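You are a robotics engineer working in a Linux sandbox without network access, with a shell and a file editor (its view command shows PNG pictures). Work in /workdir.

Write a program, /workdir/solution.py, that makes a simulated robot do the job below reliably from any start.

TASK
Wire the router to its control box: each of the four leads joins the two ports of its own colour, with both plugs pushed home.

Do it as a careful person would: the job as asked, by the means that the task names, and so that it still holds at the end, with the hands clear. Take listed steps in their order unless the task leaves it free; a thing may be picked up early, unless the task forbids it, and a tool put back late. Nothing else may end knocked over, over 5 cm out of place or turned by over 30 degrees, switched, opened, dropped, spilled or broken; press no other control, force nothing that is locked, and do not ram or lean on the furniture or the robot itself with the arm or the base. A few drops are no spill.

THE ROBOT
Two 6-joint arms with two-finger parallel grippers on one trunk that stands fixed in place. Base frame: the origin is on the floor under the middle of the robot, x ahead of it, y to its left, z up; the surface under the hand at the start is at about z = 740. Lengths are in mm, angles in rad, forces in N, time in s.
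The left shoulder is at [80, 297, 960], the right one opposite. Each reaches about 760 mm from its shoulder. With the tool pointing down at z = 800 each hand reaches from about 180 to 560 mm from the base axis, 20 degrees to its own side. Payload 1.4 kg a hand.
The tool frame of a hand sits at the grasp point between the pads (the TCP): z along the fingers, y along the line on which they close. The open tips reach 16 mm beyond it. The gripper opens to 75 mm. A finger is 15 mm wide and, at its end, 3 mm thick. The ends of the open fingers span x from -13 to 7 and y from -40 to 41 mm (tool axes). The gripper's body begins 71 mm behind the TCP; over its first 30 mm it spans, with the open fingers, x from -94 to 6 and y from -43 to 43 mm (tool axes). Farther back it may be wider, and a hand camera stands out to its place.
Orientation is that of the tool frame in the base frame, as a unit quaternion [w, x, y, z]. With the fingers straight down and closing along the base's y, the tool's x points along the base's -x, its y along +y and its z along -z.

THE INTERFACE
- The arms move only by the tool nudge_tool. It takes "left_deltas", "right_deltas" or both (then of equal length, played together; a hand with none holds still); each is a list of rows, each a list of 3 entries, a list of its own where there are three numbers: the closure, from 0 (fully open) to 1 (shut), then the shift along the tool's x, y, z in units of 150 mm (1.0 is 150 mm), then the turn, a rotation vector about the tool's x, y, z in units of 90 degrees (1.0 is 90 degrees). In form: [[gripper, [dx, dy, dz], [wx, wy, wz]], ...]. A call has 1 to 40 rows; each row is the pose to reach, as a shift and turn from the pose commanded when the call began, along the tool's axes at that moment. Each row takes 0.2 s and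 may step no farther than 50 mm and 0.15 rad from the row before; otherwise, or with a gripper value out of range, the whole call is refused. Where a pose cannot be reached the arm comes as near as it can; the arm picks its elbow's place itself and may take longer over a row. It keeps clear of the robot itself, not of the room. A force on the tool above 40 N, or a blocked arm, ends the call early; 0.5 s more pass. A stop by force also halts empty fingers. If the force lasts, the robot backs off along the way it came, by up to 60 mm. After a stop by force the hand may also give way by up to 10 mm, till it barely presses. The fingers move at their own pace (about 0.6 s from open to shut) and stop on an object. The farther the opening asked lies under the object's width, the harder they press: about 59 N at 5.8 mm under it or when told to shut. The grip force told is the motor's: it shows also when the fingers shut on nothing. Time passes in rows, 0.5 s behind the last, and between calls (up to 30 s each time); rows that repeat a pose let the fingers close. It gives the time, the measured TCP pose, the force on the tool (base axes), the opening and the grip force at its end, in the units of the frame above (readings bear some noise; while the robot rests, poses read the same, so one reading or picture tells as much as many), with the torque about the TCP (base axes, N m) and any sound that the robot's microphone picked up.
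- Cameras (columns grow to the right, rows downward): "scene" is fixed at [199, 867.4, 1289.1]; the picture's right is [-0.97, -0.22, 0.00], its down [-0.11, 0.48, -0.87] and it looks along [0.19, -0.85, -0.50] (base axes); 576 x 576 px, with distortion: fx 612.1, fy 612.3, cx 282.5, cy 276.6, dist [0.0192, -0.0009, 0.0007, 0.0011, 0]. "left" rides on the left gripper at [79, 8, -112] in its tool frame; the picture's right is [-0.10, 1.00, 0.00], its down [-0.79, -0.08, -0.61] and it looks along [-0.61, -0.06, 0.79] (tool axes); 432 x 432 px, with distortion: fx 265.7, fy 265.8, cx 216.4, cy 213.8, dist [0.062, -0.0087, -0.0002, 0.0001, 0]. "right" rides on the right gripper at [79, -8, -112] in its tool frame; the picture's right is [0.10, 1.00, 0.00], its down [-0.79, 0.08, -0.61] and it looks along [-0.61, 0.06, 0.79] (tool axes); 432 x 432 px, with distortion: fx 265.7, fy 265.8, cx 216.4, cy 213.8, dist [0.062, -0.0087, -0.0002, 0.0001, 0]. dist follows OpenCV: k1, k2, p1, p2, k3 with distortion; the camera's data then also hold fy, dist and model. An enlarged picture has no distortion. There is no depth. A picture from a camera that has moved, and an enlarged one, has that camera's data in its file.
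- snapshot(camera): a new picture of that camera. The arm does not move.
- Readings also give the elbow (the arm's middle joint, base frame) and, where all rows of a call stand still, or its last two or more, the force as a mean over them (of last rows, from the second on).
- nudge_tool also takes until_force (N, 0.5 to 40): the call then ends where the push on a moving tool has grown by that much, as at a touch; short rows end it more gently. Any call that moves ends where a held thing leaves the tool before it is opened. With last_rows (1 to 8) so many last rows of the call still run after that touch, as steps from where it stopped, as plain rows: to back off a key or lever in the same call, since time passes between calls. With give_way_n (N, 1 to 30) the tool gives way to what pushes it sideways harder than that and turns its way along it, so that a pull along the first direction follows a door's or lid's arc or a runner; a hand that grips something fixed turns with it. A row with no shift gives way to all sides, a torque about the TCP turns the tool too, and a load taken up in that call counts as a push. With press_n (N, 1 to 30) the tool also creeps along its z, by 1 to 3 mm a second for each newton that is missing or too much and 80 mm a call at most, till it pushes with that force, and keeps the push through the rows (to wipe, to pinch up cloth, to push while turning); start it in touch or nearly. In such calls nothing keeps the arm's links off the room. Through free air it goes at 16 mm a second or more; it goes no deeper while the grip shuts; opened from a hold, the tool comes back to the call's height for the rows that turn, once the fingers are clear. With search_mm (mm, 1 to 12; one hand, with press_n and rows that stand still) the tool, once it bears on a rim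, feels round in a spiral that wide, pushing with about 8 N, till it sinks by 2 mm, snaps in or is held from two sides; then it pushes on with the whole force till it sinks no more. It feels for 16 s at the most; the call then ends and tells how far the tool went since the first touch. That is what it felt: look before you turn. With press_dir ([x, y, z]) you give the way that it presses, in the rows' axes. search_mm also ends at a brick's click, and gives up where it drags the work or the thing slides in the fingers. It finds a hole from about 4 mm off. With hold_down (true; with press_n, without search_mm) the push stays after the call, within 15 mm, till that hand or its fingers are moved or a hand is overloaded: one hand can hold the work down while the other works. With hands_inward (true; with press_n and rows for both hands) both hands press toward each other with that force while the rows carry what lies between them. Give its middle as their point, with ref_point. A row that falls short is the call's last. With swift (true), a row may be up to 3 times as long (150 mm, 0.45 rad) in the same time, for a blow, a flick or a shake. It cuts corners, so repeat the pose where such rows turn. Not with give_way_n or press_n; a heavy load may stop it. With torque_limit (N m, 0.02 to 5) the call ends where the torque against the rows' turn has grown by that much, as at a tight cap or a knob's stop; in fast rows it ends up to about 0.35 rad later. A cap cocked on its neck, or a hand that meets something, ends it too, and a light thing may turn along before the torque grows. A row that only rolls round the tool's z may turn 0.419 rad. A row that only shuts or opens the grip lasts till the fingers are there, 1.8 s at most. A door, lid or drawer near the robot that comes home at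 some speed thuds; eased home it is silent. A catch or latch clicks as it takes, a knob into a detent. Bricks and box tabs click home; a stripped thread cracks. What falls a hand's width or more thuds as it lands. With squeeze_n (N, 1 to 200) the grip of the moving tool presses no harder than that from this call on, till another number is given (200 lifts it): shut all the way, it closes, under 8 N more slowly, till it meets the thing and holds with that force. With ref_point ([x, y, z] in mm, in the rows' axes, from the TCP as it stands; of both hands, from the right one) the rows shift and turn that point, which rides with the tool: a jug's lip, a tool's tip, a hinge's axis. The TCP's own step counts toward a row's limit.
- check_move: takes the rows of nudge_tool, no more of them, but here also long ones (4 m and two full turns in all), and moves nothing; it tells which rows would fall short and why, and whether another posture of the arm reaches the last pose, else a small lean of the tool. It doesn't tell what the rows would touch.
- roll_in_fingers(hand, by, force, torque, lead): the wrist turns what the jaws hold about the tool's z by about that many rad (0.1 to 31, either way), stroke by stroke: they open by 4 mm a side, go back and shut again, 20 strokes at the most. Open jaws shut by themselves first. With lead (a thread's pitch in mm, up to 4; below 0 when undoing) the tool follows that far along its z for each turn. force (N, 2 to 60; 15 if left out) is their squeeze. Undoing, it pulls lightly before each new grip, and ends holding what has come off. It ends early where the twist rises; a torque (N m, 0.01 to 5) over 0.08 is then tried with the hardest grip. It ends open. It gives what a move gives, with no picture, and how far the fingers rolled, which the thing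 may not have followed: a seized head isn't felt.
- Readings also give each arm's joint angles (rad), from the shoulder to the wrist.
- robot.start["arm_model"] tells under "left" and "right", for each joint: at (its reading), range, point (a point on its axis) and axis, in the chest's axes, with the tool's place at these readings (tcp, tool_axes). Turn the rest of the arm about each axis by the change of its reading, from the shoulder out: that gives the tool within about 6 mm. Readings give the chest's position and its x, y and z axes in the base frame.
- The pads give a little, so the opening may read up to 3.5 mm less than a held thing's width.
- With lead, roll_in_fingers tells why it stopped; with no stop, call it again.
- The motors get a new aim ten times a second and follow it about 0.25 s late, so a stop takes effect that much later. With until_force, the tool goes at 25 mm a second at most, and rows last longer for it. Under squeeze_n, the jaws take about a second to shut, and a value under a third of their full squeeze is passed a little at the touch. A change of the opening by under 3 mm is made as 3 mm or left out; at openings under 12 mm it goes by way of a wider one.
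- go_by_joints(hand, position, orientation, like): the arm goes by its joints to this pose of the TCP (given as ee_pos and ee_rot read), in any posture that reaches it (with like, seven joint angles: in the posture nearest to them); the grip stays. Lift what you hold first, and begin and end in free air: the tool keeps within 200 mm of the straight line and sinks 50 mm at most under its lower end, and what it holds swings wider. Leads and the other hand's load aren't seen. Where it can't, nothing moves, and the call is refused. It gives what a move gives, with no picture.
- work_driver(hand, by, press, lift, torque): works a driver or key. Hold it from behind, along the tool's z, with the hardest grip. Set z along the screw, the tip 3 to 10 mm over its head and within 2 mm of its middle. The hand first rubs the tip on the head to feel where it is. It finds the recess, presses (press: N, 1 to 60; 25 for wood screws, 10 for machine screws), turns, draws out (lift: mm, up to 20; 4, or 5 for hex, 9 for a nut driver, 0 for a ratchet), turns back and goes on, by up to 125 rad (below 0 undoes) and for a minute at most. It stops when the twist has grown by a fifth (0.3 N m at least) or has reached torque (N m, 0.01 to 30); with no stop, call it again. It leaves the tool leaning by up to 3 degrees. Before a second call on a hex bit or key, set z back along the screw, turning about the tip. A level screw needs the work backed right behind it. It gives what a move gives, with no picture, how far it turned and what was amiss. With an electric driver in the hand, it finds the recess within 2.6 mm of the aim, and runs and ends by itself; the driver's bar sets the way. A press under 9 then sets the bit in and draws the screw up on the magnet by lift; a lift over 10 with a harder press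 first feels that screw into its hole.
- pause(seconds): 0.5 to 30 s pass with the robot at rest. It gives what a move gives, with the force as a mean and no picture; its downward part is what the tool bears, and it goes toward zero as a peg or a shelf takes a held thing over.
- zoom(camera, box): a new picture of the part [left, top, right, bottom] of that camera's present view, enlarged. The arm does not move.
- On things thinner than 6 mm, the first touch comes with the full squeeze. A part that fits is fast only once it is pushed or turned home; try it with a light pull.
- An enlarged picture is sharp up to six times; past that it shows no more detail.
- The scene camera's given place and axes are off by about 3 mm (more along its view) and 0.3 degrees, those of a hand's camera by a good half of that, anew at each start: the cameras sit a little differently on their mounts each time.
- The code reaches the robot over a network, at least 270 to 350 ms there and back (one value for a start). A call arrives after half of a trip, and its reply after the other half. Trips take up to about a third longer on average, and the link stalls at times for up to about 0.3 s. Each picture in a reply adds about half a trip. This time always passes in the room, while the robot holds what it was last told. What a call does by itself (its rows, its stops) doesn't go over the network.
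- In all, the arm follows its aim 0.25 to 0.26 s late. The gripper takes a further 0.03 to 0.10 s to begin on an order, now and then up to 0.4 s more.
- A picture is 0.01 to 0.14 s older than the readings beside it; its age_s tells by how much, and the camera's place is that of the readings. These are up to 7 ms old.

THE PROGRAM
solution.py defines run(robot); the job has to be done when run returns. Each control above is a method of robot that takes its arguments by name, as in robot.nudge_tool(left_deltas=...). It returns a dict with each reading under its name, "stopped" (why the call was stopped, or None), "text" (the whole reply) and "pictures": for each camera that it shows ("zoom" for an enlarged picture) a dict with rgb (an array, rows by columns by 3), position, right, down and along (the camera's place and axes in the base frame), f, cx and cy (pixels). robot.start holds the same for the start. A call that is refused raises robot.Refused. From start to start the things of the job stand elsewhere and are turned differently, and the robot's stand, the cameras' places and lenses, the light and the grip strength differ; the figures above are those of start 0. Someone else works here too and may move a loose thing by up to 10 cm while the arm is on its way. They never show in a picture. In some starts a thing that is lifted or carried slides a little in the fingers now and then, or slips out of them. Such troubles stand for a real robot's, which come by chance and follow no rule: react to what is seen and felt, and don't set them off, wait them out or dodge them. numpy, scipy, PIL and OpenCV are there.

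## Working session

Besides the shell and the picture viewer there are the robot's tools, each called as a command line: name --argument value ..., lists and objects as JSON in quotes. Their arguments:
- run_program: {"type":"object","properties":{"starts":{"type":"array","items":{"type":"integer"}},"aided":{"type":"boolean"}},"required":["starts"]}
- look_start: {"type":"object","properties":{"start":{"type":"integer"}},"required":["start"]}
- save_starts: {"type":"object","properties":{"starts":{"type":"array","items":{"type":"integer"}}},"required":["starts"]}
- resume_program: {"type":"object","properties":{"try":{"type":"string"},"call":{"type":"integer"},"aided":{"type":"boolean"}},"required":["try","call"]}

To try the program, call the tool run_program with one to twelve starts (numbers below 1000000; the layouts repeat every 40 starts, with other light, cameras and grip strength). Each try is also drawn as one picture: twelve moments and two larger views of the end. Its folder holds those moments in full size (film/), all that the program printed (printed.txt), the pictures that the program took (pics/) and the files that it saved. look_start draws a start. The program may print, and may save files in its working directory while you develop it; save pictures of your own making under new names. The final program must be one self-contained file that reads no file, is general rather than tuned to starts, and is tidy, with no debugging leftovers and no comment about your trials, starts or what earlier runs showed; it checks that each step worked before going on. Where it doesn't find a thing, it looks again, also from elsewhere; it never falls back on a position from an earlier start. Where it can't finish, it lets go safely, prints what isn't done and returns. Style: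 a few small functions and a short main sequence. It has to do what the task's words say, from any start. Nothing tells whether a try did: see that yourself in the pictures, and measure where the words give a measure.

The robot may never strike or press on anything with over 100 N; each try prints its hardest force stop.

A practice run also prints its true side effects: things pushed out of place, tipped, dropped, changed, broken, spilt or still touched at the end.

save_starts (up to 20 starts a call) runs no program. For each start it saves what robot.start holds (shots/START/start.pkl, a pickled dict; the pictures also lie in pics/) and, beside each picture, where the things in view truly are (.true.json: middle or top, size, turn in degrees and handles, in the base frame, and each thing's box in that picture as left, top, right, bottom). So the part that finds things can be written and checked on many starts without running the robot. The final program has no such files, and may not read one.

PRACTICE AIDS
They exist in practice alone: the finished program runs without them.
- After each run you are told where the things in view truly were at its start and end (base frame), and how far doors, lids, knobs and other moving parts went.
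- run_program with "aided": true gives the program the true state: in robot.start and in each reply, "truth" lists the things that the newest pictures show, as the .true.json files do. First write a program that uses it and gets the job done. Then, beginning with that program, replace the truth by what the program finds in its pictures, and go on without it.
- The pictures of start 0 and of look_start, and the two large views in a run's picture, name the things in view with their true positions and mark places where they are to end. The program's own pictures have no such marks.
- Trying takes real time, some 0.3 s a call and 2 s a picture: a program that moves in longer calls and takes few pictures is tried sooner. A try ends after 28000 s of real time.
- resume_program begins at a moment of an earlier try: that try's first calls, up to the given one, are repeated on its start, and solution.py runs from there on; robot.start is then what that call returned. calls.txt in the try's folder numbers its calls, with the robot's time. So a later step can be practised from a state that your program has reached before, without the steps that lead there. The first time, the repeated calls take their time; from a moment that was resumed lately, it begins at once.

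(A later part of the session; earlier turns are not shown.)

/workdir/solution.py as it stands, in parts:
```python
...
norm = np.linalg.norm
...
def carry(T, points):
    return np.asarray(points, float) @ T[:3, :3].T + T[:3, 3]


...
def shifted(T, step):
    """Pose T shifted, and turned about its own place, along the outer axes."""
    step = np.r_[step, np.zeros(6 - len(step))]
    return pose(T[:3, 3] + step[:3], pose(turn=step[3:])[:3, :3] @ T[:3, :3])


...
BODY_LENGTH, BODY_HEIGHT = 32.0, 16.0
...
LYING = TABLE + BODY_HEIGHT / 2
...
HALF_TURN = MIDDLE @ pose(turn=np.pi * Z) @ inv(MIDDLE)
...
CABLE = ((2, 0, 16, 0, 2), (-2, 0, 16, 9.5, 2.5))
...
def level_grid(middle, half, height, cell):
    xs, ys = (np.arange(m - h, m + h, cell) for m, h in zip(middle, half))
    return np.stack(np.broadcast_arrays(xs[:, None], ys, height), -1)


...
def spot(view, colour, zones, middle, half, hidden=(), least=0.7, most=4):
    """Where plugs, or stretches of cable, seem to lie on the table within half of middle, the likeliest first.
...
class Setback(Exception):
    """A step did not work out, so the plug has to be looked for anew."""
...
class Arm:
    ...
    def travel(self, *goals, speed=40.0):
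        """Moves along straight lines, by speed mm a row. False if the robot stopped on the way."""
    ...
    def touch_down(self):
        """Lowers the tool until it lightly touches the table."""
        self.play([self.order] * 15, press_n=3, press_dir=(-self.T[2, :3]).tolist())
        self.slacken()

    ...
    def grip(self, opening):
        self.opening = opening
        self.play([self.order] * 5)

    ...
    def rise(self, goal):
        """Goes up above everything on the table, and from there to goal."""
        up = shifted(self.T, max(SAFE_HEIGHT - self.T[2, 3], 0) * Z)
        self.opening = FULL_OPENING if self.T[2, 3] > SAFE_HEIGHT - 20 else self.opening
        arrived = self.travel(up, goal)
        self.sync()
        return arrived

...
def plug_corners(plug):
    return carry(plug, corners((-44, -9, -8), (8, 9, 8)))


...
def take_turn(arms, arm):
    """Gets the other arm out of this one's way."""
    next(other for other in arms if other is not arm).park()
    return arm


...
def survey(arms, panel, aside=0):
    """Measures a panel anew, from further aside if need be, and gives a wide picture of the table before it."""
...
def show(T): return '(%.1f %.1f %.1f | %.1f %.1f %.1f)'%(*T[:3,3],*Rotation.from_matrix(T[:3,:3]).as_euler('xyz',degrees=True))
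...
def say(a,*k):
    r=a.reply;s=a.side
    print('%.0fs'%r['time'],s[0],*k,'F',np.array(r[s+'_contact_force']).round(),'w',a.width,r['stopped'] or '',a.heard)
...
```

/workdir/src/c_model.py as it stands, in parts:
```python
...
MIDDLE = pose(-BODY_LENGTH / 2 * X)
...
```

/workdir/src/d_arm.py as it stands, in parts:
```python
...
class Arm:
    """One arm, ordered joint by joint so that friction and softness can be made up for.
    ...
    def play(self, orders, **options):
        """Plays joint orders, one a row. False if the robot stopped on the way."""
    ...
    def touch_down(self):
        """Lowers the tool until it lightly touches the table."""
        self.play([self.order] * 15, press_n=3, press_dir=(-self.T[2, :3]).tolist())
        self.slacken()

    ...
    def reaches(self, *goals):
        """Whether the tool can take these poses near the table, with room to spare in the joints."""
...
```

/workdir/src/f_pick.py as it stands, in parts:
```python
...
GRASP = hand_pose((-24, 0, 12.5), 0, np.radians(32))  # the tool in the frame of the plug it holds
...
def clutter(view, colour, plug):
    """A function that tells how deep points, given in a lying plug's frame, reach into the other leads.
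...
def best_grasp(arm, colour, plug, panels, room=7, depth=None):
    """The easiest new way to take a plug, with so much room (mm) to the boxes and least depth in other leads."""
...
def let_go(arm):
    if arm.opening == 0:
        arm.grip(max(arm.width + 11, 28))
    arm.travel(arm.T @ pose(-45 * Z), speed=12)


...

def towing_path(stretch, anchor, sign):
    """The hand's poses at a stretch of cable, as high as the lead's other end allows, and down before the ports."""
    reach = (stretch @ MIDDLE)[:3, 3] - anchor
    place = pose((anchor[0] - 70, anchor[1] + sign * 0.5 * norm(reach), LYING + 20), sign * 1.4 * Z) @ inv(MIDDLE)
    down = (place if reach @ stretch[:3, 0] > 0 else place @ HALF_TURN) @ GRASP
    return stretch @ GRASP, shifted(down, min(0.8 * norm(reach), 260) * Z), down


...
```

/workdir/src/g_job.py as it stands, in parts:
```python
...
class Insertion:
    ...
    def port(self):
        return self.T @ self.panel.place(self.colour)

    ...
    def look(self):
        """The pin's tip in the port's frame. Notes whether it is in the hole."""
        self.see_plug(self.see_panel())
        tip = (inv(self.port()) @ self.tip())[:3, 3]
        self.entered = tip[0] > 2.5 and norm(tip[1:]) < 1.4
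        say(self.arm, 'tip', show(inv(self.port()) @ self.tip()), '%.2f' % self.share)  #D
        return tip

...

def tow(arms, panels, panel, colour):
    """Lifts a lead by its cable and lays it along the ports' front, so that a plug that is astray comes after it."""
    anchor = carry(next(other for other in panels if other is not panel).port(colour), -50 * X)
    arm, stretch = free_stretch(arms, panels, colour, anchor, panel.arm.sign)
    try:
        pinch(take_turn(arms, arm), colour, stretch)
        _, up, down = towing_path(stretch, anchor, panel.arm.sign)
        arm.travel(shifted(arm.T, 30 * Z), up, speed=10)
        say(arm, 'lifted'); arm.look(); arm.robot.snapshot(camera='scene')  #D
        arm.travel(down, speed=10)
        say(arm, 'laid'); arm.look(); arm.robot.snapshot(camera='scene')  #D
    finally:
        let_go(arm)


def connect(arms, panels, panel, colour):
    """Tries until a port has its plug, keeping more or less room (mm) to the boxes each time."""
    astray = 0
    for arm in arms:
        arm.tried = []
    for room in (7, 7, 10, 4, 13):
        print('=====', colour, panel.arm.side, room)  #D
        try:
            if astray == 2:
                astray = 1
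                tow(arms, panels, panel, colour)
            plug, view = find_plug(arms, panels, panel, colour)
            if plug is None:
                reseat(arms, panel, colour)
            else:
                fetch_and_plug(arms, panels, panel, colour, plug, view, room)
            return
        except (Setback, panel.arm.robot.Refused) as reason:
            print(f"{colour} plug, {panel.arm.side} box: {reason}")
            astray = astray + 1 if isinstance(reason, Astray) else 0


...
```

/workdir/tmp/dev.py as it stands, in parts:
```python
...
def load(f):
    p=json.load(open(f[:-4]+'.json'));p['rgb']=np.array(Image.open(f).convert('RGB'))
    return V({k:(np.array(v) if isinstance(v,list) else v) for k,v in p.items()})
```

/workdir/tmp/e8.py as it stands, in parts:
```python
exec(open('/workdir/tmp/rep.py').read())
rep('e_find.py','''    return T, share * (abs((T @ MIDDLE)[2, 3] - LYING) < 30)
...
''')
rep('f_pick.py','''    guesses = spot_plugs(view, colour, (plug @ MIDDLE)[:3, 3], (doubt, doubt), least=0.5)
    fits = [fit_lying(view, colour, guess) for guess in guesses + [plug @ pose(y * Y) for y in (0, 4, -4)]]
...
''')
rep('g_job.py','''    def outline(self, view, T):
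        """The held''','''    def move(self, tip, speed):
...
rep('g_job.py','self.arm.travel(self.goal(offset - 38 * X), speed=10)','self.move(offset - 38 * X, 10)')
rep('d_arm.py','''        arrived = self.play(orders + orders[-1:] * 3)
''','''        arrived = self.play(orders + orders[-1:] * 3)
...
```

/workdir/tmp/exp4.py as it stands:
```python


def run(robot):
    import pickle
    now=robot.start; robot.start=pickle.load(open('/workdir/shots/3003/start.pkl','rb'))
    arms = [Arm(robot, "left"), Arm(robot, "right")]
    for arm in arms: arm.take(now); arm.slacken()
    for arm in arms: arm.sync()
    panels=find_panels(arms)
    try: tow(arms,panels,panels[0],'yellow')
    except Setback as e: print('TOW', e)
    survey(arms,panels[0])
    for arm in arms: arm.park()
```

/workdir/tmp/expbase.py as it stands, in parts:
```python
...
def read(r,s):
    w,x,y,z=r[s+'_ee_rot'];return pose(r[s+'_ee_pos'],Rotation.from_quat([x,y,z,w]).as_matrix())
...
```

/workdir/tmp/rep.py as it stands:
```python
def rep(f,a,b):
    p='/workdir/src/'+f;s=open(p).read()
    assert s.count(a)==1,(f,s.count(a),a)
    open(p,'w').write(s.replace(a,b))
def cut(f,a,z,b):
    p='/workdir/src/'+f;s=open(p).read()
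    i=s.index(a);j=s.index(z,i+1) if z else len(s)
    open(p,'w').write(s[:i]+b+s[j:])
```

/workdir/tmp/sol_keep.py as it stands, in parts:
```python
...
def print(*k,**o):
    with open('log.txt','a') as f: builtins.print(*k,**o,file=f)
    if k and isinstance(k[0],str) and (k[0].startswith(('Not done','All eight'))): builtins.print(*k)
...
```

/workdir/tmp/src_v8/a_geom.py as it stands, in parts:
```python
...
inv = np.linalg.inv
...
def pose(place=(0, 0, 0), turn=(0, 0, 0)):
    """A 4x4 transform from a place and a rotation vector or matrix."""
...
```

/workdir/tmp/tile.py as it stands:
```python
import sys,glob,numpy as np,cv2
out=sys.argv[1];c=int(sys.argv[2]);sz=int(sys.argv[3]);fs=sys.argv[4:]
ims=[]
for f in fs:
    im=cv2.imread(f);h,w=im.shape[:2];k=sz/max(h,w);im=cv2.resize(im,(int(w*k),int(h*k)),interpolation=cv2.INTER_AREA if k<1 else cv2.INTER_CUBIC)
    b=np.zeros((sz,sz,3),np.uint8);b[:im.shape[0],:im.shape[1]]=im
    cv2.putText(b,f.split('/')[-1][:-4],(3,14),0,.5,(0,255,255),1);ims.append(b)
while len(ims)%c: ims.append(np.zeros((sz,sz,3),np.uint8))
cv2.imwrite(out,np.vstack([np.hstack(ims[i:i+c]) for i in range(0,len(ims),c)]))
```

View /workdir/tmp/t.png

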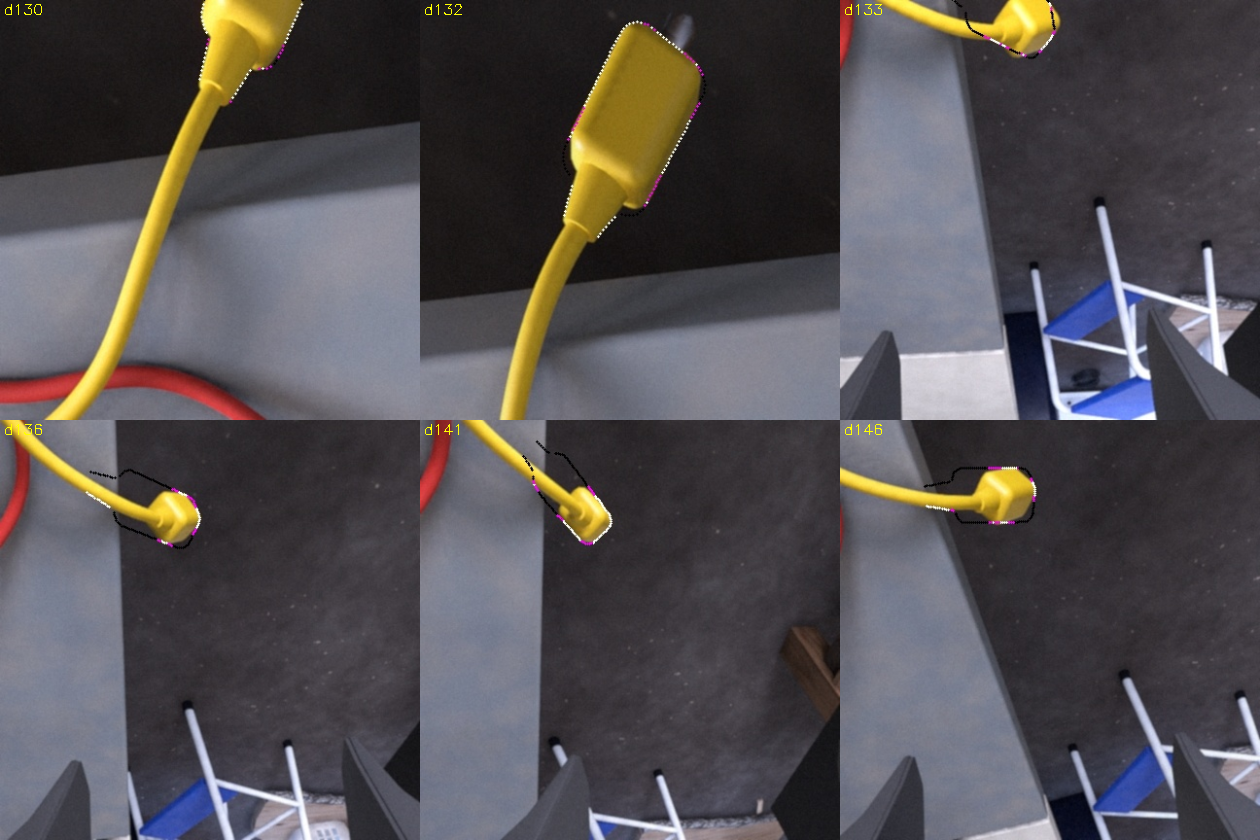

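```bash
cd /workdir && head -c 900 shots/3/pics/000_scene.true.json; ls shots | tr '\n' ' '; python3 - <<'EOF'
import json,glob
import numpy as np
seen=set()
for d in sorted(glob.glob('/workdir/shots/*/'),key=lambda d:int(d.split('/')[-2])):
    n=int(d.split('/')[-2])
    if n%40 in seen: continue
    seen.add(n%40)
    th={}
    for f in glob.glob(d+'pics/*.true.json'):
        j=json.load(open(f))
        for t in (j if isinstance(j,list) else j.get('things',[])):
            m=t.get('middle') or t.get('top') or t.get('middle_mm')
            if 'plug' in t.get('name','') and m: th[(t['name'],round(m[1]/10))]=m
    xs=sorted((m[0],m[1],k[0]) for k,m in th.items())
    print(n%40,len(xs),[(round(a),round(b),c[0]) for a,b,c in xs[:3]],round(xs[-1][0]) if xs else '')
EOF
```

```text
{"time_s": 0.0, "things": [{"name": "yellow lead", "centre": [371.0, 83.0, 744.0], "corners": [[326.0, 311.0, 748.0], [326.0, 311.0, 748.0], [372.0, -148.0, 748.0], [372.0, -148.0, 748.0]], "top_z": 748.0, "box": [285, 274, 328, 394]}, {"name": "yellow plug", "centre": [319.0, 334.0, 748.0], "size": [16.0, 16.0, 54.0], "yaw": 18.0, "tilt": 90, "foot_top_z": [740.0, 756.0], "box": [297, 393, 314, 421]}, {"name": "yellow plug", "centre": [372.0, -173.0, 748.0], "size": [16.0, 16.0, 54.0], "yaw": -179.0, "tilt": 90, "foot_top_z": [740.0, 756.0], "box": [323, 265, 334, 277]}, {"name": "red lead", "centre": [377.0, 242.0, 744.0], "corners": [[364.0, 477.0, 748.0], [364.0, 477.0, 748.0], [431.0, 20.0, 751.0], [431.0, 20.0, 751.0]], "top_z": 752.0, "box": [227, 301, 295, 475]}, {"name": "red plug", "centre": [365.0, 501.0, 748.0], "size": [16.0, 16.0, 54.0], "yaw": -1.0, "tilt": 90, "foot_top_z0 1 10 11 12 13 14 1451 15 16 17 18 19 2 20 21 22 23 24 25 26 27 28 29 3 30 3000 3001 3002 3003 3004 3005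 3006 3007 3008 3009 3010 3011 3012 3013 3014 3015 3016 3017 3018 3019 3020 3021 3022 3023 3024 3025 3026 3027 3028 3029 3030 3031 3032 3033 3034 3035 3036 3037 3038 31 32 33 34 35 36 37 38 39 4 5 6 7 8 9 0 0 [] 
1 0 [] 
2 0 [] 
3 0 [] 
4 0 [] 
5 0 [] 
6 0 [] 
7 0 [] 
8 0 [] 
9 0 [] 
10 0 [] 
11 0 [] 
12 0 [] 
13 0 [] 
14 0 [] 
15 0 [] 
16 0 [] 
17 0 [] 
18 0 [] 
19 0 [] 
20 0 [] 
21 0 [] 
22 0 [] 
23 0 [] 
24 0 [] 
25 0 [] 
26 0 [] 
27 0 [] 
28 0 [] 
29 0 [] 
30 0 [] 
31 0 [] 
32 0 [] 
33 0 [] 
34 0 [] 
35 0 [] 
36 0 [] 
37 0 [] 
38 0 [] 
39 0 [] 
```

```bash
cd /workdir && python3 - <<'EOF'
import json,glob
import numpy as np
for n in range(40):
    d='/workdir/shots/%d/'%n
    th={};names=set()
    for f in glob.glob(d+'pics/*.true.json'):
        for t in json.load(open(f))['things']:
            m=t.get('centre'); names.add(t['name'])
            if 'plug' in t['name'] and m: th[(t['name'],round(m[1]/10))]=m
    xs=sorted((m[0],m[1],k[0]) for k,m in th.items())
    print(n,len(xs),[(round(a),round(b),c[0]) for a,b,c in xs[:3]],round(xs[-1][0]) if xs else '')
EOF
grep -h "^\[.*panel" runs/0*_start*/log.txt | head -0; for d in runs/03[125]_*; do echo -n "$(basename $d | sed 's/.*start//'):$(grep -m1 -o 'panel [a-z]* [0-9.]* ([0-9]*' $d/log.txt 2>/dev/null| sed 's/.*(//') "; done
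```

```text
0 8 [(346, 326, 'y'), (347, -193, 'y'), (347, 423, 'r')] 494
1 8 [(290, -162, 'y'), (291, 357, 'y'), (323, -181, 'r')] 462
2 8 [(282, 391, 'y'), (283, -230, 'r'), (318, -125, 'y')] 462
3 8 [(319, 334, 'y'), (365, 501, 'r'), (372, -173, 'y')] 531
4 8 [(333, 249, 'y'), (350, -270, 'y'), (391, 236, 'r')] 526
5 8 [(299, 361, 'r'), (314, -226, 'y'), (319, -152, 'r')] 427
6 8 [(288, 401, 'y'), (290, -118, 'y'), (328, 373, 'r')] 449
7 8 [(281, 379, 'y'), (308, 464, 'r'), (323, -138, 'y')] 461
8 8 [(291, -218, 'y'), (304, 302, 'y'), (336, -217, 'r')] 460
9 8 [(351, -170, 'y'), (355, 349, 'y'), (358, -265, 'g')] 513
10 8 [(331, 285, 'y'), (335, -234, 'y'), (380, -117, 'r')] 538
11 8 [(283, 346, 'y'), (304, -173, 'y'), (325, 438, 'r')] 459
12 8 [(282, -151, 'y'), (311, 367, 'y'), (344, -190, 'g')] 460
13 8 [(290, 279, 'y'), (298, -231, 'y'), (322, 399, 'r')] 430
14 8 [(353, -73, 'y'), (363, 447, 'y'), (386, -150, 'r')] 497
15 8 [(336, -230, 'y'), (350, 289, 'y'), (394, 341, 'r')] 500
16 8 [(289, -217, 'y'), (294, 302, 'y'), (323, -131, 'r')] 461
17 8 [(329, 451, 'y'), (351, -68, 'y'), (373, 461, 'r')] 499
18 8 [(280, -172, 'y'), (281, 348, 'y'), (346, 438, 'r')] 468
19 8 [(277, -188, 'y'), (294, 331, 'y'), (342, 378, 'r')] 432
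20 8 [(287, -135, 'y'), (288, 384, 'y'), (333, -72, 'r')] 461
21 8 [(284, 296, 'y'), (307, 391, 'r'), (318, -219, 'y')] 451
22 8 [(343, -119, 'y'), (346, 400, 'y'), (379, -184, 'g')] 498
23 8 [(297, 260, 'y'), (305, 349, 'r'), (307, -257, 'y')] 457
24 8 [(302, -221, 'y'), (319, 298, 'y'), (333, 373, 'r')] 463
25 8 [(276, 236, 'y'), (312, -282, 'y'), (321, 316, 'g')] 449
26 8 [(304, 388, 'y'), (306, -132, 'y'), (332, 304, 'r')] 487
27 8 [(287, -320, 'y'), (318, 198, 'y'), (320, -251, 'r')] 463
28 8 [(329, 279, 'y'), (337, -240, 'y'), (387, -215, 'r')] 502
29 8 [(278, 361, 'y'), (294, -158, 'y'), (339, 321, 'r')] 437
30 8 [(322, 334, 'y'), (329, 482, 'r'), (363, -185, 'y')] 498
31 8 [(281, -274, 'y'), (287, 245, 'y'), (318, -274, 'r')] 440
32 8 [(275, 183, 'y'), (285, -336, 'y'), (300, -233, 'r')] 462
33 8 [(295, 408, 'y'), (309, -112, 'y'), (309, 483, 'r')] 471
34 8 [(331, -259, 'r'), (332, 270, 'y'), (380, -237, 'y')] 518
35 8 [(304, 369, 'y'), (313, -151, 'y'), (342, 381, 'r')] 464
36 8 [(285, -126, 'y'), (290, 394, 'y'), (298, -255, 'g')] 466
37 8 [(272, 174, 'y'), (279, 280, 'r'), (326, -335, 'y')] 468
38 8 [(286, -144, 'y'), (289, 375, 'y'), (338, 421, 'r')] 443
39 8 [(342, -154, 'y'), (353, 366, 'y'), (375, 506, 'r')] 512
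1005: 1052: 1097: 1135: 1178: 1225: 1272: 1317: 1353: 1361: 1404: 1451: 1005:493 1451:484 2002:489 2044:542 2088:483 2130:545 2174:545 2219:492 2260:478 2306:497 2349:496 2395:486 3000:543 3001:484 3003:535 3006:493 3007:497 3009:537 3012:491 3013:493 3015:534 3016:488 3017:544 3018:502 
```

```bash
cd /workdir && python3 - <<'EOF'
import re,glob,json
import numpy as np
rows=[]
for f in sorted(glob.glob('/workdir/runs/0[23]*/log.txt')):
    n=int(f.split('start')[1].split('/')[0]); run=f.split('/')[3][:3]
    L=open(f).read().split('\n')
    faces=[float(m.group(1)) for l in L for m in [re.search(r'panel \w+ [\d.]+ \(([\d.]+)',l)] if m]
    if not faces: continue
    face=np.median(faces)
    start=[t['centre'] for g in glob.glob('/workdir/shots/%d/pics/*.true.json'%(n%40)) for t in json.load(open(g))['things'] if t['name']=='yellow plug']
    done=set()
    for i,l in enumerate(L):
        if l.startswith('====='): cur=tuple(l.split()[1:3])
        if l.startswith('costs') and cur not in done:
            done.add(cur)
            m=re.search(r'plug (\w+) [\d.]+ \(([-\d.]+) ([-\d.]+) ([-\d.]+) \| [-\d.]+ [-\d.]+ ([-\d.]+)',L[i-1])
            if m:
                x,y,yaw=float(m.group(2)),float(m.group(3)),np.radians(float(m.group(5)))
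                x-=16*np.cos(yaw);y-=16*np.sin(yaw)
                s=(max if cur[1]=='left' else min)(start,key=lambda c:c[1])
                rows.append((face-x,run,n,cur,round(face-s[0]) if cur[0]=='yellow' else None,round(np.degrees(yaw)),len(done)))
rows.sort(reverse=True)
print(len(rows),len({(r[1],r[2]) for r in rows}))
for r in rows[:30]: print(round(r[0]),*r[1:])
EOF
```

```text
537 68
275 035 3003 ('yellow', 'left') 219 130 7
227 030 3 ('yellow', 'left') 219 122 7
225 035 3018 ('yellow', 'right') 213 -88 8
219 026 19 ('yellow', 'right') 212 -91 8
219 026 30 ('yellow', 'left') 220 91 7
219 020 19 ('yellow', 'right') 212 -90 8
218 027 38 ('yellow', 'right') 210 -86 8
217 032 2219 ('yellow', 'right') 208 -91 8
216 020 25 ('yellow', 'left') 220 90 7
216 032 2130 ('yellow', 'right') 209 -90 8
215 030 38 ('yellow', 'right') 205 -88 8
214 026 32 ('yellow', 'right') 203 -87 8
214 030 10 ('yellow', 'right') 209 -88 8
213 026 32 ('yellow', 'left') 213 88 7
213 020 17 ('yellow', 'left') 212 95 7
212 026 30 ('red', 'left') None 97 5
212 032 2002 ('yellow', 'left') 212 90 7
212 026 28 ('yellow', 'left') 212 91 7
211 035 3006 ('yellow', 'right') 202 -92 8
211 020 20 ('yellow', 'right') 204 -84 8
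211 032 2044 ('yellow', 'left') 209 95 7
210 035 3007 ('yellow', 'left') 213 98 7
210 035 3001 ('yellow', 'right') 203 -88 8
210 020 16 ('yellow', 'right') 201 -89 8
210 030 6 ('yellow', 'right') 205 -92 8
210 020 6 ('yellow', 'right') 205 -91 8
210 030 7 ('yellow', 'left') 213 98 7
209 026 0 ('yellow', 'right') 193 -88 8
209 026 34 ('yellow', 'left') 204 90 7
209 026 29 ('yellow', 'left') 215 92 7
```

```bash
cd /workdir && cat > tmp/x.py <<'EOF'
exec(open('/workdir/tmp/dev.py').read())
class R: pass
r=R(); r.start=pickle.load(open('shots/3003/start.pkl','rb'))
arms=[Arm(r,'left'),Arm(r,'right')]
for arm in arms:
  for p in [(316,203),(305,260),(415,110),(415,180),(415,250)]:
    for z in ([748] if p[0]<400 else [768,900,960,1020]):
        print(arm.side,p,z,''.join('#' if arm.reaches(pose((*p,z),np.radians(a)*Z)@inv(MIDDLE)@GRASP) else '.' for a in range(-180,180,10)))
EOF
python3 tmp/x.py; grep -n " 65[0-9]\.[0-9] s\| 66[0-9]\.[0-9] s" runs/035_start3003/calls.txt
```

```text
left (316, 203) 748 .......########........###..........
left (305, 260) 748 ........######.........####.........
left (415, 110) 768 ......####################..........
left (415, 110) 900 ......####################..........
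left (415, 110) 960 .......#################............
left (415, 110) 1020 .........#############..............
left (415, 180) 768 .......####################.........
left (415, 180) 900 .......####################.........
left (415, 180) 960 ........#################...........
left (415, 180) 1020 ..........##############............
left (415, 250) 768 ........####################........
left (415, 250) 900 ........####################........
left (415, 250) 960 .........##################.........
left (415, 250) 1020 ...........##############...........
right (316, 203) 748 ......................##########....
right (305, 260) 748 ......................#######.......
right (415, 110) 768 ................###############.....
right (415, 110) 900 .................############.......
right (415, 110) 960 ...................#########........
right (415, 110) 1020 ....................................
right (415, 180) 768 ...................#########........
right (415, 180) 900 .......................##...........
right (415, 180) 960 ....................................
right (415, 180) 1020 ....................................
right (415, 250) 768 ....................................
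right (415, 250) 900 ....................................
right (415, 250) 960 ....................................
right (415, 250) 1020 ....................................
369:369 650.9 s nudge_tool
370:370 653.2 s nudge_tool
371:371 656.8 s nudge_tool
372:372 657.8 s go_by_joints
373:373 660.7 s nudge_tool
374:374 661.1 s snapshot
375:375 661.8 s zoom
376:376 663.7 s zoom
377:377 666.2 s nudge_tool
378:378 667.3 s go_by_joints
379:379 667.7 s snapshot
380:380 668.3 s zoom
```

```bash
cd /workdir && cat > tmp/e.py <<'EOF'
exec(open('/workdir/tmp/rep.py').read())
cut('f_pick.py','def towing_path',None,'''def free_stretches(arms, panels, colour):
    """The stretches of a lead's cable that lie clear of the other leads, each taken both ways round."""
    patch, stretches = level_grid((-16, 0), (11, 13), -BODY_HEIGHT / 2, 1).reshape(-1, 3), []
    for panel in panels:
        view = survey(arms, panel)
        for T in spot(view, colour, CABLE, panel.T[:3, 3] - 165 * X, (75, 380), least=0.5, most=30):
            if clutter(view, colour, T)(patch).max() == 0:
                stretches += [T, T @ HALF_TURN]
            print('cable', show(T @ MIDDLE), clutter(view, colour, T)(patch).max())  #D
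    return stretches


def pinch(arm, colour, stretch, way):
    """Shuts the fingers on a stretch of cable."""
    arm.rise(shifted(stretch, 100 * Z) @ way.pose)
    arm.opening = way.opening - 8
    for height in (55, 25, 12):
        seen = spot(arm.look(plug_corners(stretch), 40), colour, CABLE, (stretch @ MIDDLE)[:3, 3], (22, 22), least=0.5)
        if not seen:
            raise Setback("the cable is not where it was seen")
        print('offsets', np.array([(inv(stretch) @ T @ MIDDLE)[1, 3] for T in seen]))  #D
        stretch = stretch @ pose(np.median([(inv(stretch) @ T @ MIDDLE)[1, 3] for T in seen]) * Y)
        arm.travel(shifted(stretch, height * Z) @ way.pose, speed=15)
    arm.touch_down()
    say(arm, 'touched', show(arm.T @ inv(GRASP) @ MIDDLE)); arm.look(plug_corners(stretch), 40)  #D
    arm.grip(0)
    say(arm, 'pinched'); arm.look(plug_corners(stretch), 40)  #D
    if not 1 < arm.width < 6.5:
        raise Setback("the fingers did not shut on the cable alone")


def lay_along(arm, anchor, sign):
    """Lifts a pinched cable as high as its other end allows, and lays it down along the ports' front."""
    reach = arm.T[:3, 3] - anchor
    yaw = sign * (1.2 if reach[:2] @ arm.T[:2, 2] > 0 else -1.6)
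    down = pose((anchor[0] - 60, anchor[1] + sign * 0.55 * norm(reach), LYING + 20), yaw * Z) @ inv(MIDDLE) @ GRASP
    arm.travel(shifted(arm.T, 30 * Z), shifted(down, min(0.7 * norm(reach), 220) * Z), speed=10)
    say(arm, 'lifted', show(arm.T), show(down)); arm.look(); arm.robot.snapshot(camera='scene')  #D
    arm.travel(down, speed=10)
    say(arm, 'laid'); arm.look(); arm.robot.snapshot(camera='scene')  #D
''')
cut('g_job.py','def tow','def connect','''def tow(arms, panels, panel, colour):
    """Takes a lead by its cable, near a plug that is astray, and lays that end back before the ports."""
    arm, other = panel.arm, next(other for other in panels if other is not panel)
    choices = [(T, best_grasp(arm, colour, T, panels)) for T in free_stretches(arms, panels, colour)]
    choices = [(T, way) for T, way in choices if way.cost < 60]
    if not choices:
        raise Setback("the cable cannot be taken either")
    stretch, way = min(choices, key=lambda choice: choice[1].cost - arm.sign * (choice[0] @ MIDDLE)[1, 3])
    print('stretch', show(stretch @ MIDDLE), way.cost, show(way.pose @ inv(GRASP)), way.opening)  #D
    try:
        pinch(take_turn(arms, arm), colour, stretch, way)
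        lay_along(arm, carry(other.port(colour), -50 * X), arm.sign)
    finally:
        let_go(arm)


''')
EOF
python3 tmp/e.py; sh mk.sh && cat tmp/exp4.py >> solution.py && python3 -c "import ast;ast.parse(open('solution.py').read())"
```

```text
(no output)
```

resume_program --try "035_start3003" --call 552

```text
start 3003: the program ran to its end; ended at 1092 s after 52 calls; force stops 0; side effects: none; picture: runs/038_start3003/film.png
truly, at the start (base frame, mm): yellow lead middle [371.0, 83.0, 744.0]; yellow plug middle [319.0, 334.0, 748.0], turned 18.0 degrees; yellow plug middle [372.0, -173.0, 748.0], turned -179.0 degrees; red lead middle [377.0, 242.0, 744.0]; red plug middle [365.0, 501.0, 748.0], turned -1.0 degrees; red plug middle [445.0, 0.0, 751.0], turned -146.0 degrees; green lead middle [442.0, 191.0, 743.0]; green plug middle [451.0, 453.0, 748.0], turned -2.0 degrees; green plug middle [435.0, -71.0, 748.0], turned 178.0 degrees; blue lead middle [517.0, 130.0, 743.0]; blue plug middle [505.0, 391.0, 748.0], turned 3.0 degrees; blue plug middle [531.0, -131.0, 748.0], turned -177.0 degrees; side slat middle [460.0, -356.0, 763.0], turned 0.0 degrees; side slat middle [460.0, -318.0, 763.0], turned 0.0 degrees; side slat middle [460.0, -280.0, 763.0], turned 0.0 degrees; handle bar middle [362.0, -540.0, 749.0], turned -90.0 degrees
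truly, at the end (base frame, mm): yellow lead middle [362.0, 110.0, 741.0]; yellow plug middle [269.0, 247.0, 616.0], turned 123.0 degrees; yellow plug middle [523.0, -39.0, 785.0], turned -90.0 degrees; red lead middle [394.0, 211.0, 761.0]; red plug middle [523.0, 327.0, 785.0], turned -90.0 degrees; red plug middle [523.0, 99.0, 785.0], turned -90.0 degrees; green lead middle [405.0, 147.0, 759.0]; green plug middle [525.0, 281.0, 785.0], turned -90.0 degrees; green plug middle [525.0, 7.0, 785.0], turned -90.0 degrees; blue lead middle [429.0, 234.0, 758.0]; blue plug middle [524.0, 419.0, 785.0], turned -90.0 degrees; blue plug middle [524.0, 53.0, 785.0], turned -90.0 degrees; handle bar middle [362.0, -540.0, 749.0], turned -90.0 degrees; side slat middle [460.0, -356.0, 763.0], turned 0.0 degrees; side slat middle [460.0, -318.0, 763.0], turned 0.0 degrees; side slat middle [460.0, -280.0, 763.0], turned 0.0 degrees
```

```bash
cd /workdir; cat runs/038_start3003/log.txt; P=runs/038_start3003/pics; python3 tmp/tile.py tmp/t.png 3 400 $(ls $P/*.png | tail -10 | head -9) | tail -1
```

```text
[1] yellow 0.72 0.2; red 0.66 0.3; green 0.64 0.1; blue 0.60 0.8; panel red 0.86 (536.2 33.3 785.0 | -0.0 0.7 -0.2)
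[2] red 0.86 -0.0; green 0.85 0.0; blue 0.20 0.2; panel blue 0.81 (538.8 354.1 785.0 | -0.0 0.4 0.1)
[3] red 0.69 -0.2; green 0.58 -0.1; blue 0.48 -0.4; panel blue 0.9 (538.5 349.6 785.0 | 0.0 -0.0 -0.1)
cable (352.5 131.6 748.0 | 0.0 0.0 110.0) 6.091722619749332
cable (370.5 91.6 748.0 | 0.0 0.0 110.0) 0.0
cable (378.5 67.6 748.0 | 0.0 0.0 100.0) 0.0
cable (318.5 201.6 748.0 | 0.0 0.0 130.0) 3.989448219907885
cable (298.5 223.6 748.0 | 0.0 0.0 140.0) 0.0
cable (384.5 43.6 748.0 | 0.0 0.0 100.0) 2.963106045374394
[4] yellow 0.72 0.4; red 0.76 0.0; green 0.76 0.0; blue 0.77 0.1; panel red 0.88 (533.4 32.0 785.0 | 0.0 0.5 -0.2)
cable (353.4 124.0 748.0 | 0.0 0.0 120.0) 0.0
cable (341.4 148.0 748.0 | 0.0 0.0 110.0) 5.991000947505287
cable (365.4 100.0 748.0 | 0.0 0.0 -60.0) 5.372779659844861
cable (315.4 204.0 748.0 | 0.0 0.0 -60.0) 4.327357232047977
cable (389.4 24.0 748.0 | 0.0 0.0 110.0) 0.1085208152235273
cable (297.4 222.0 748.0 | 0.0 0.0 -30.0) 0.0
cable (375.4 72.0 748.0 | 0.0 0.0 100.0) 2.909441909163659
cable (381.4 48.0 748.0 | 0.0 0.0 110.0) 4.074184064375804
cable (441.4 -34.0 748.0 | 0.0 0.0 160.0) 0.0
cable (401.4 0.0 748.0 | 0.0 0.0 -60.0) 0.0
cable (419.4 -20.0 748.0 | 0.0 0.0 140.0) 0.0
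stretch (298.5 223.6 748.0 | 0.0 0.0 -40.0) 8.732494609473818 (-0.1 -2.1 0.3 | 0.0 0.0 -7.5) 33.7
offsets [-5.3  0.4 -1.8]
offsets [-0.4  3.6]
offsets [-0.7  5.3  2.8]
1071s l touched (295.0 226.7 743.5 | -0.5 0.6 -47.4) F [-1.  0.  9.] w 25.4  
1073s l pinched F [-1. -1.  5.] w 0.0  
TOW the fingers did not shut on the cable alone
1084s l SYNC moved [ 0.5  0.1  4.3  0.4 -0.2  0.9] [  2.    7.2 -21.   18.8   7.5  12.4] F [-4.  1. -4.] w 28.1  
[5] red 0.73 -0.1; green 0.56 -0.1; blue 0.49 -0.3; panel blue 0.91 (538.5 349.9 785.0 | -0.0 0.0 -0.0)
```

View /workdir/tmp/t.png

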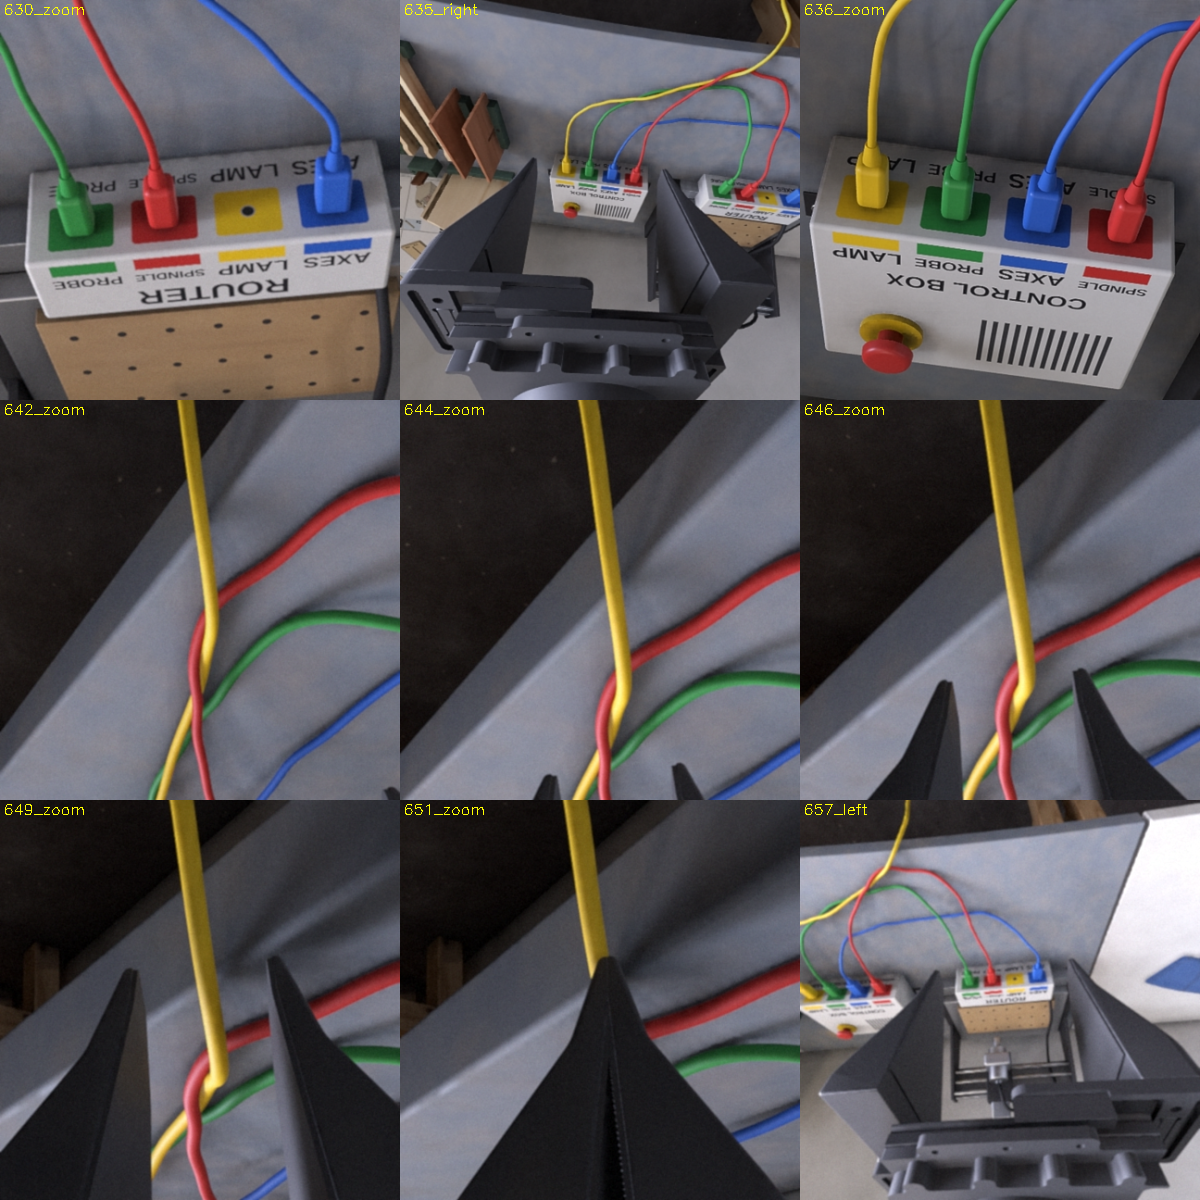

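```bash
cd /workdir && cat > tmp/e.py <<'EOF'
exec(open('/workdir/tmp/rep.py').read())
rep('d_arm.py','''        self.play([self.order] * 15, press_n=3, press_dir=(-self.T[2, :3]).tolist())
''','''        print('before', self.T[:3, 3])  #D
        self.play([self.order] * 30, press_n=7, press_dir=(-self.T[2, :3]).tolist())
        print(self.reply['text'][:600])  #D
''')
EOF
python3 tmp/e.py; sh mk.sh && cat tmp/exp4.py >> solution.py && python3 -c "import ast;ast.parse(open('solution.py').read())"
```

```text
(no output)
```

resume_program --try "035_start3003" --call 552

```text
start 3003: the program ran to its end; ended at 1087 s after 52 calls; force stops 0; side effects: none; picture: runs/039_start3003/film.png
truly, at the start (base frame, mm): yellow lead middle [371.0, 83.0, 744.0]; yellow plug middle [319.0, 334.0, 748.0], turned 18.0 degrees; yellow plug middle [372.0, -173.0, 748.0], turned -179.0 degrees; red lead middle [377.0, 242.0, 744.0]; red plug middle [365.0, 501.0, 748.0], turned -1.0 degrees; red plug middle [445.0, 0.0, 751.0], turned -146.0 degrees; green lead middle [442.0, 191.0, 743.0]; green plug middle [451.0, 453.0, 748.0], turned -2.0 degrees; green plug middle [435.0, -71.0, 748.0], turned 178.0 degrees; blue lead middle [517.0, 130.0, 743.0]; blue plug middle [505.0, 391.0, 748.0], turned 3.0 degrees; blue plug middle [531.0, -131.0, 748.0], turned -177.0 degrees; side slat middle [460.0, -356.0, 763.0], turned 0.0 degrees; side slat middle [460.0, -318.0, 763.0], turned 0.0 degrees; side slat middle [460.0, -280.0, 763.0], turned 0.0 degrees; handle bar middle [362.0, -540.0, 749.0], turned -90.0 degrees
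truly, at the end (base frame, mm): yellow lead middle [362.0, 110.0, 741.0]; yellow plug middle [269.0, 250.0, 618.0], turned 136.0 degrees; yellow plug middle [523.0, -39.0, 785.0], turned -90.0 degrees; red lead middle [394.0, 211.0, 761.0]; red plug middle [523.0, 327.0, 785.0], turned -90.0 degrees; red plug middle [523.0, 99.0, 785.0], turned -90.0 degrees; green lead middle [405.0, 147.0, 759.0]; green plug middle [525.0, 281.0, 785.0], turned -90.0 degrees; green plug middle [525.0, 7.0, 785.0], turned -90.0 degrees; blue lead middle [429.0, 234.0, 758.0]; blue plug middle [524.0, 419.0, 785.0], turned -90.0 degrees; blue plug middle [524.0, 53.0, 785.0], turned -90.0 degrees; handle bar middle [362.0, -540.0, 749.0], turned -90.0 degrees; side slat middle [460.0, -356.0, 763.0], turned 0.0 degrees; side slat middle [460.0, -318.0, 763.0], turned 0.0 degrees; side slat middle [460.0, -280.0, 763.0], turned 0.0 degrees
```

```bash
cd /workdir; grep -v "^cable\|panel" runs/039_start3003/log.txt; P=runs/039_start3003/pics; python3 tmp/tile.py tmp/t.png 4 400 $(ls $P/*.png | tail -6 | head -4) | tail -1
```

```text
stretch (297.9 220.5 748.0 | 0.0 0.0 -30.0) 16.232494609473818 (-0.5 -4.1 0.3 | 0.0 0.0 -15.0) 36.4
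offsets [-5.9  4.7]
offsets [-4.9 10.1  3.5]
offsets [-3.4  9.1  1.5]
before [290.9 230.9 770.4]
time: 1067.0
left_ee_pos: [289.3, 231.2, 756.0]
left_ee_rot: [0.249, 0.365, 0.89, -0.11]
left_contact_force: [-1.6, 0.7, 4.8]
left_mean force: [-2.23, -0.03, 8.25]
left_moment: [0.05, 0.13, 0.08]
left_width: 28.1
left_grasp_force: 0.1
left_joint angles: [0.162, 0.182, 0.0, 2.803, -0.302, 1.251, -0.539]
left_elbow: [127.0, 288.8, 1220.1]
right_ee_pos: [289.2, -471.4, 1009.6]
right_ee_rot: [0.048, 0.151, 0.987, -0.006]
right_contact_force: [-3.8, 3.7, -2.4]
right_mean force: [-3.6, 3.27, -3.15]
right_moment: [-0.09, -0.02, -0.08]
right_width: 74.9
right_grasp_force: 0.0
right_joint angles: [-0.6
1067s l touched (294.8 225.5 743.4 | -0.8 0.4 -44.8) F [-2.  1.  5.] w 28.1  
1070s l pinched F [-1. -1.  4.] w 0.0  
1074s l STOP ["left hand out of reach, approached as far as the arm can: row 3 (row 3: the arm would meet the robot's body; short by 9.0 mm and 0.0 rad)"] F [ 5. -3. -4.] w 28.1  
TOW the fingers did not shut on the cable alone
```

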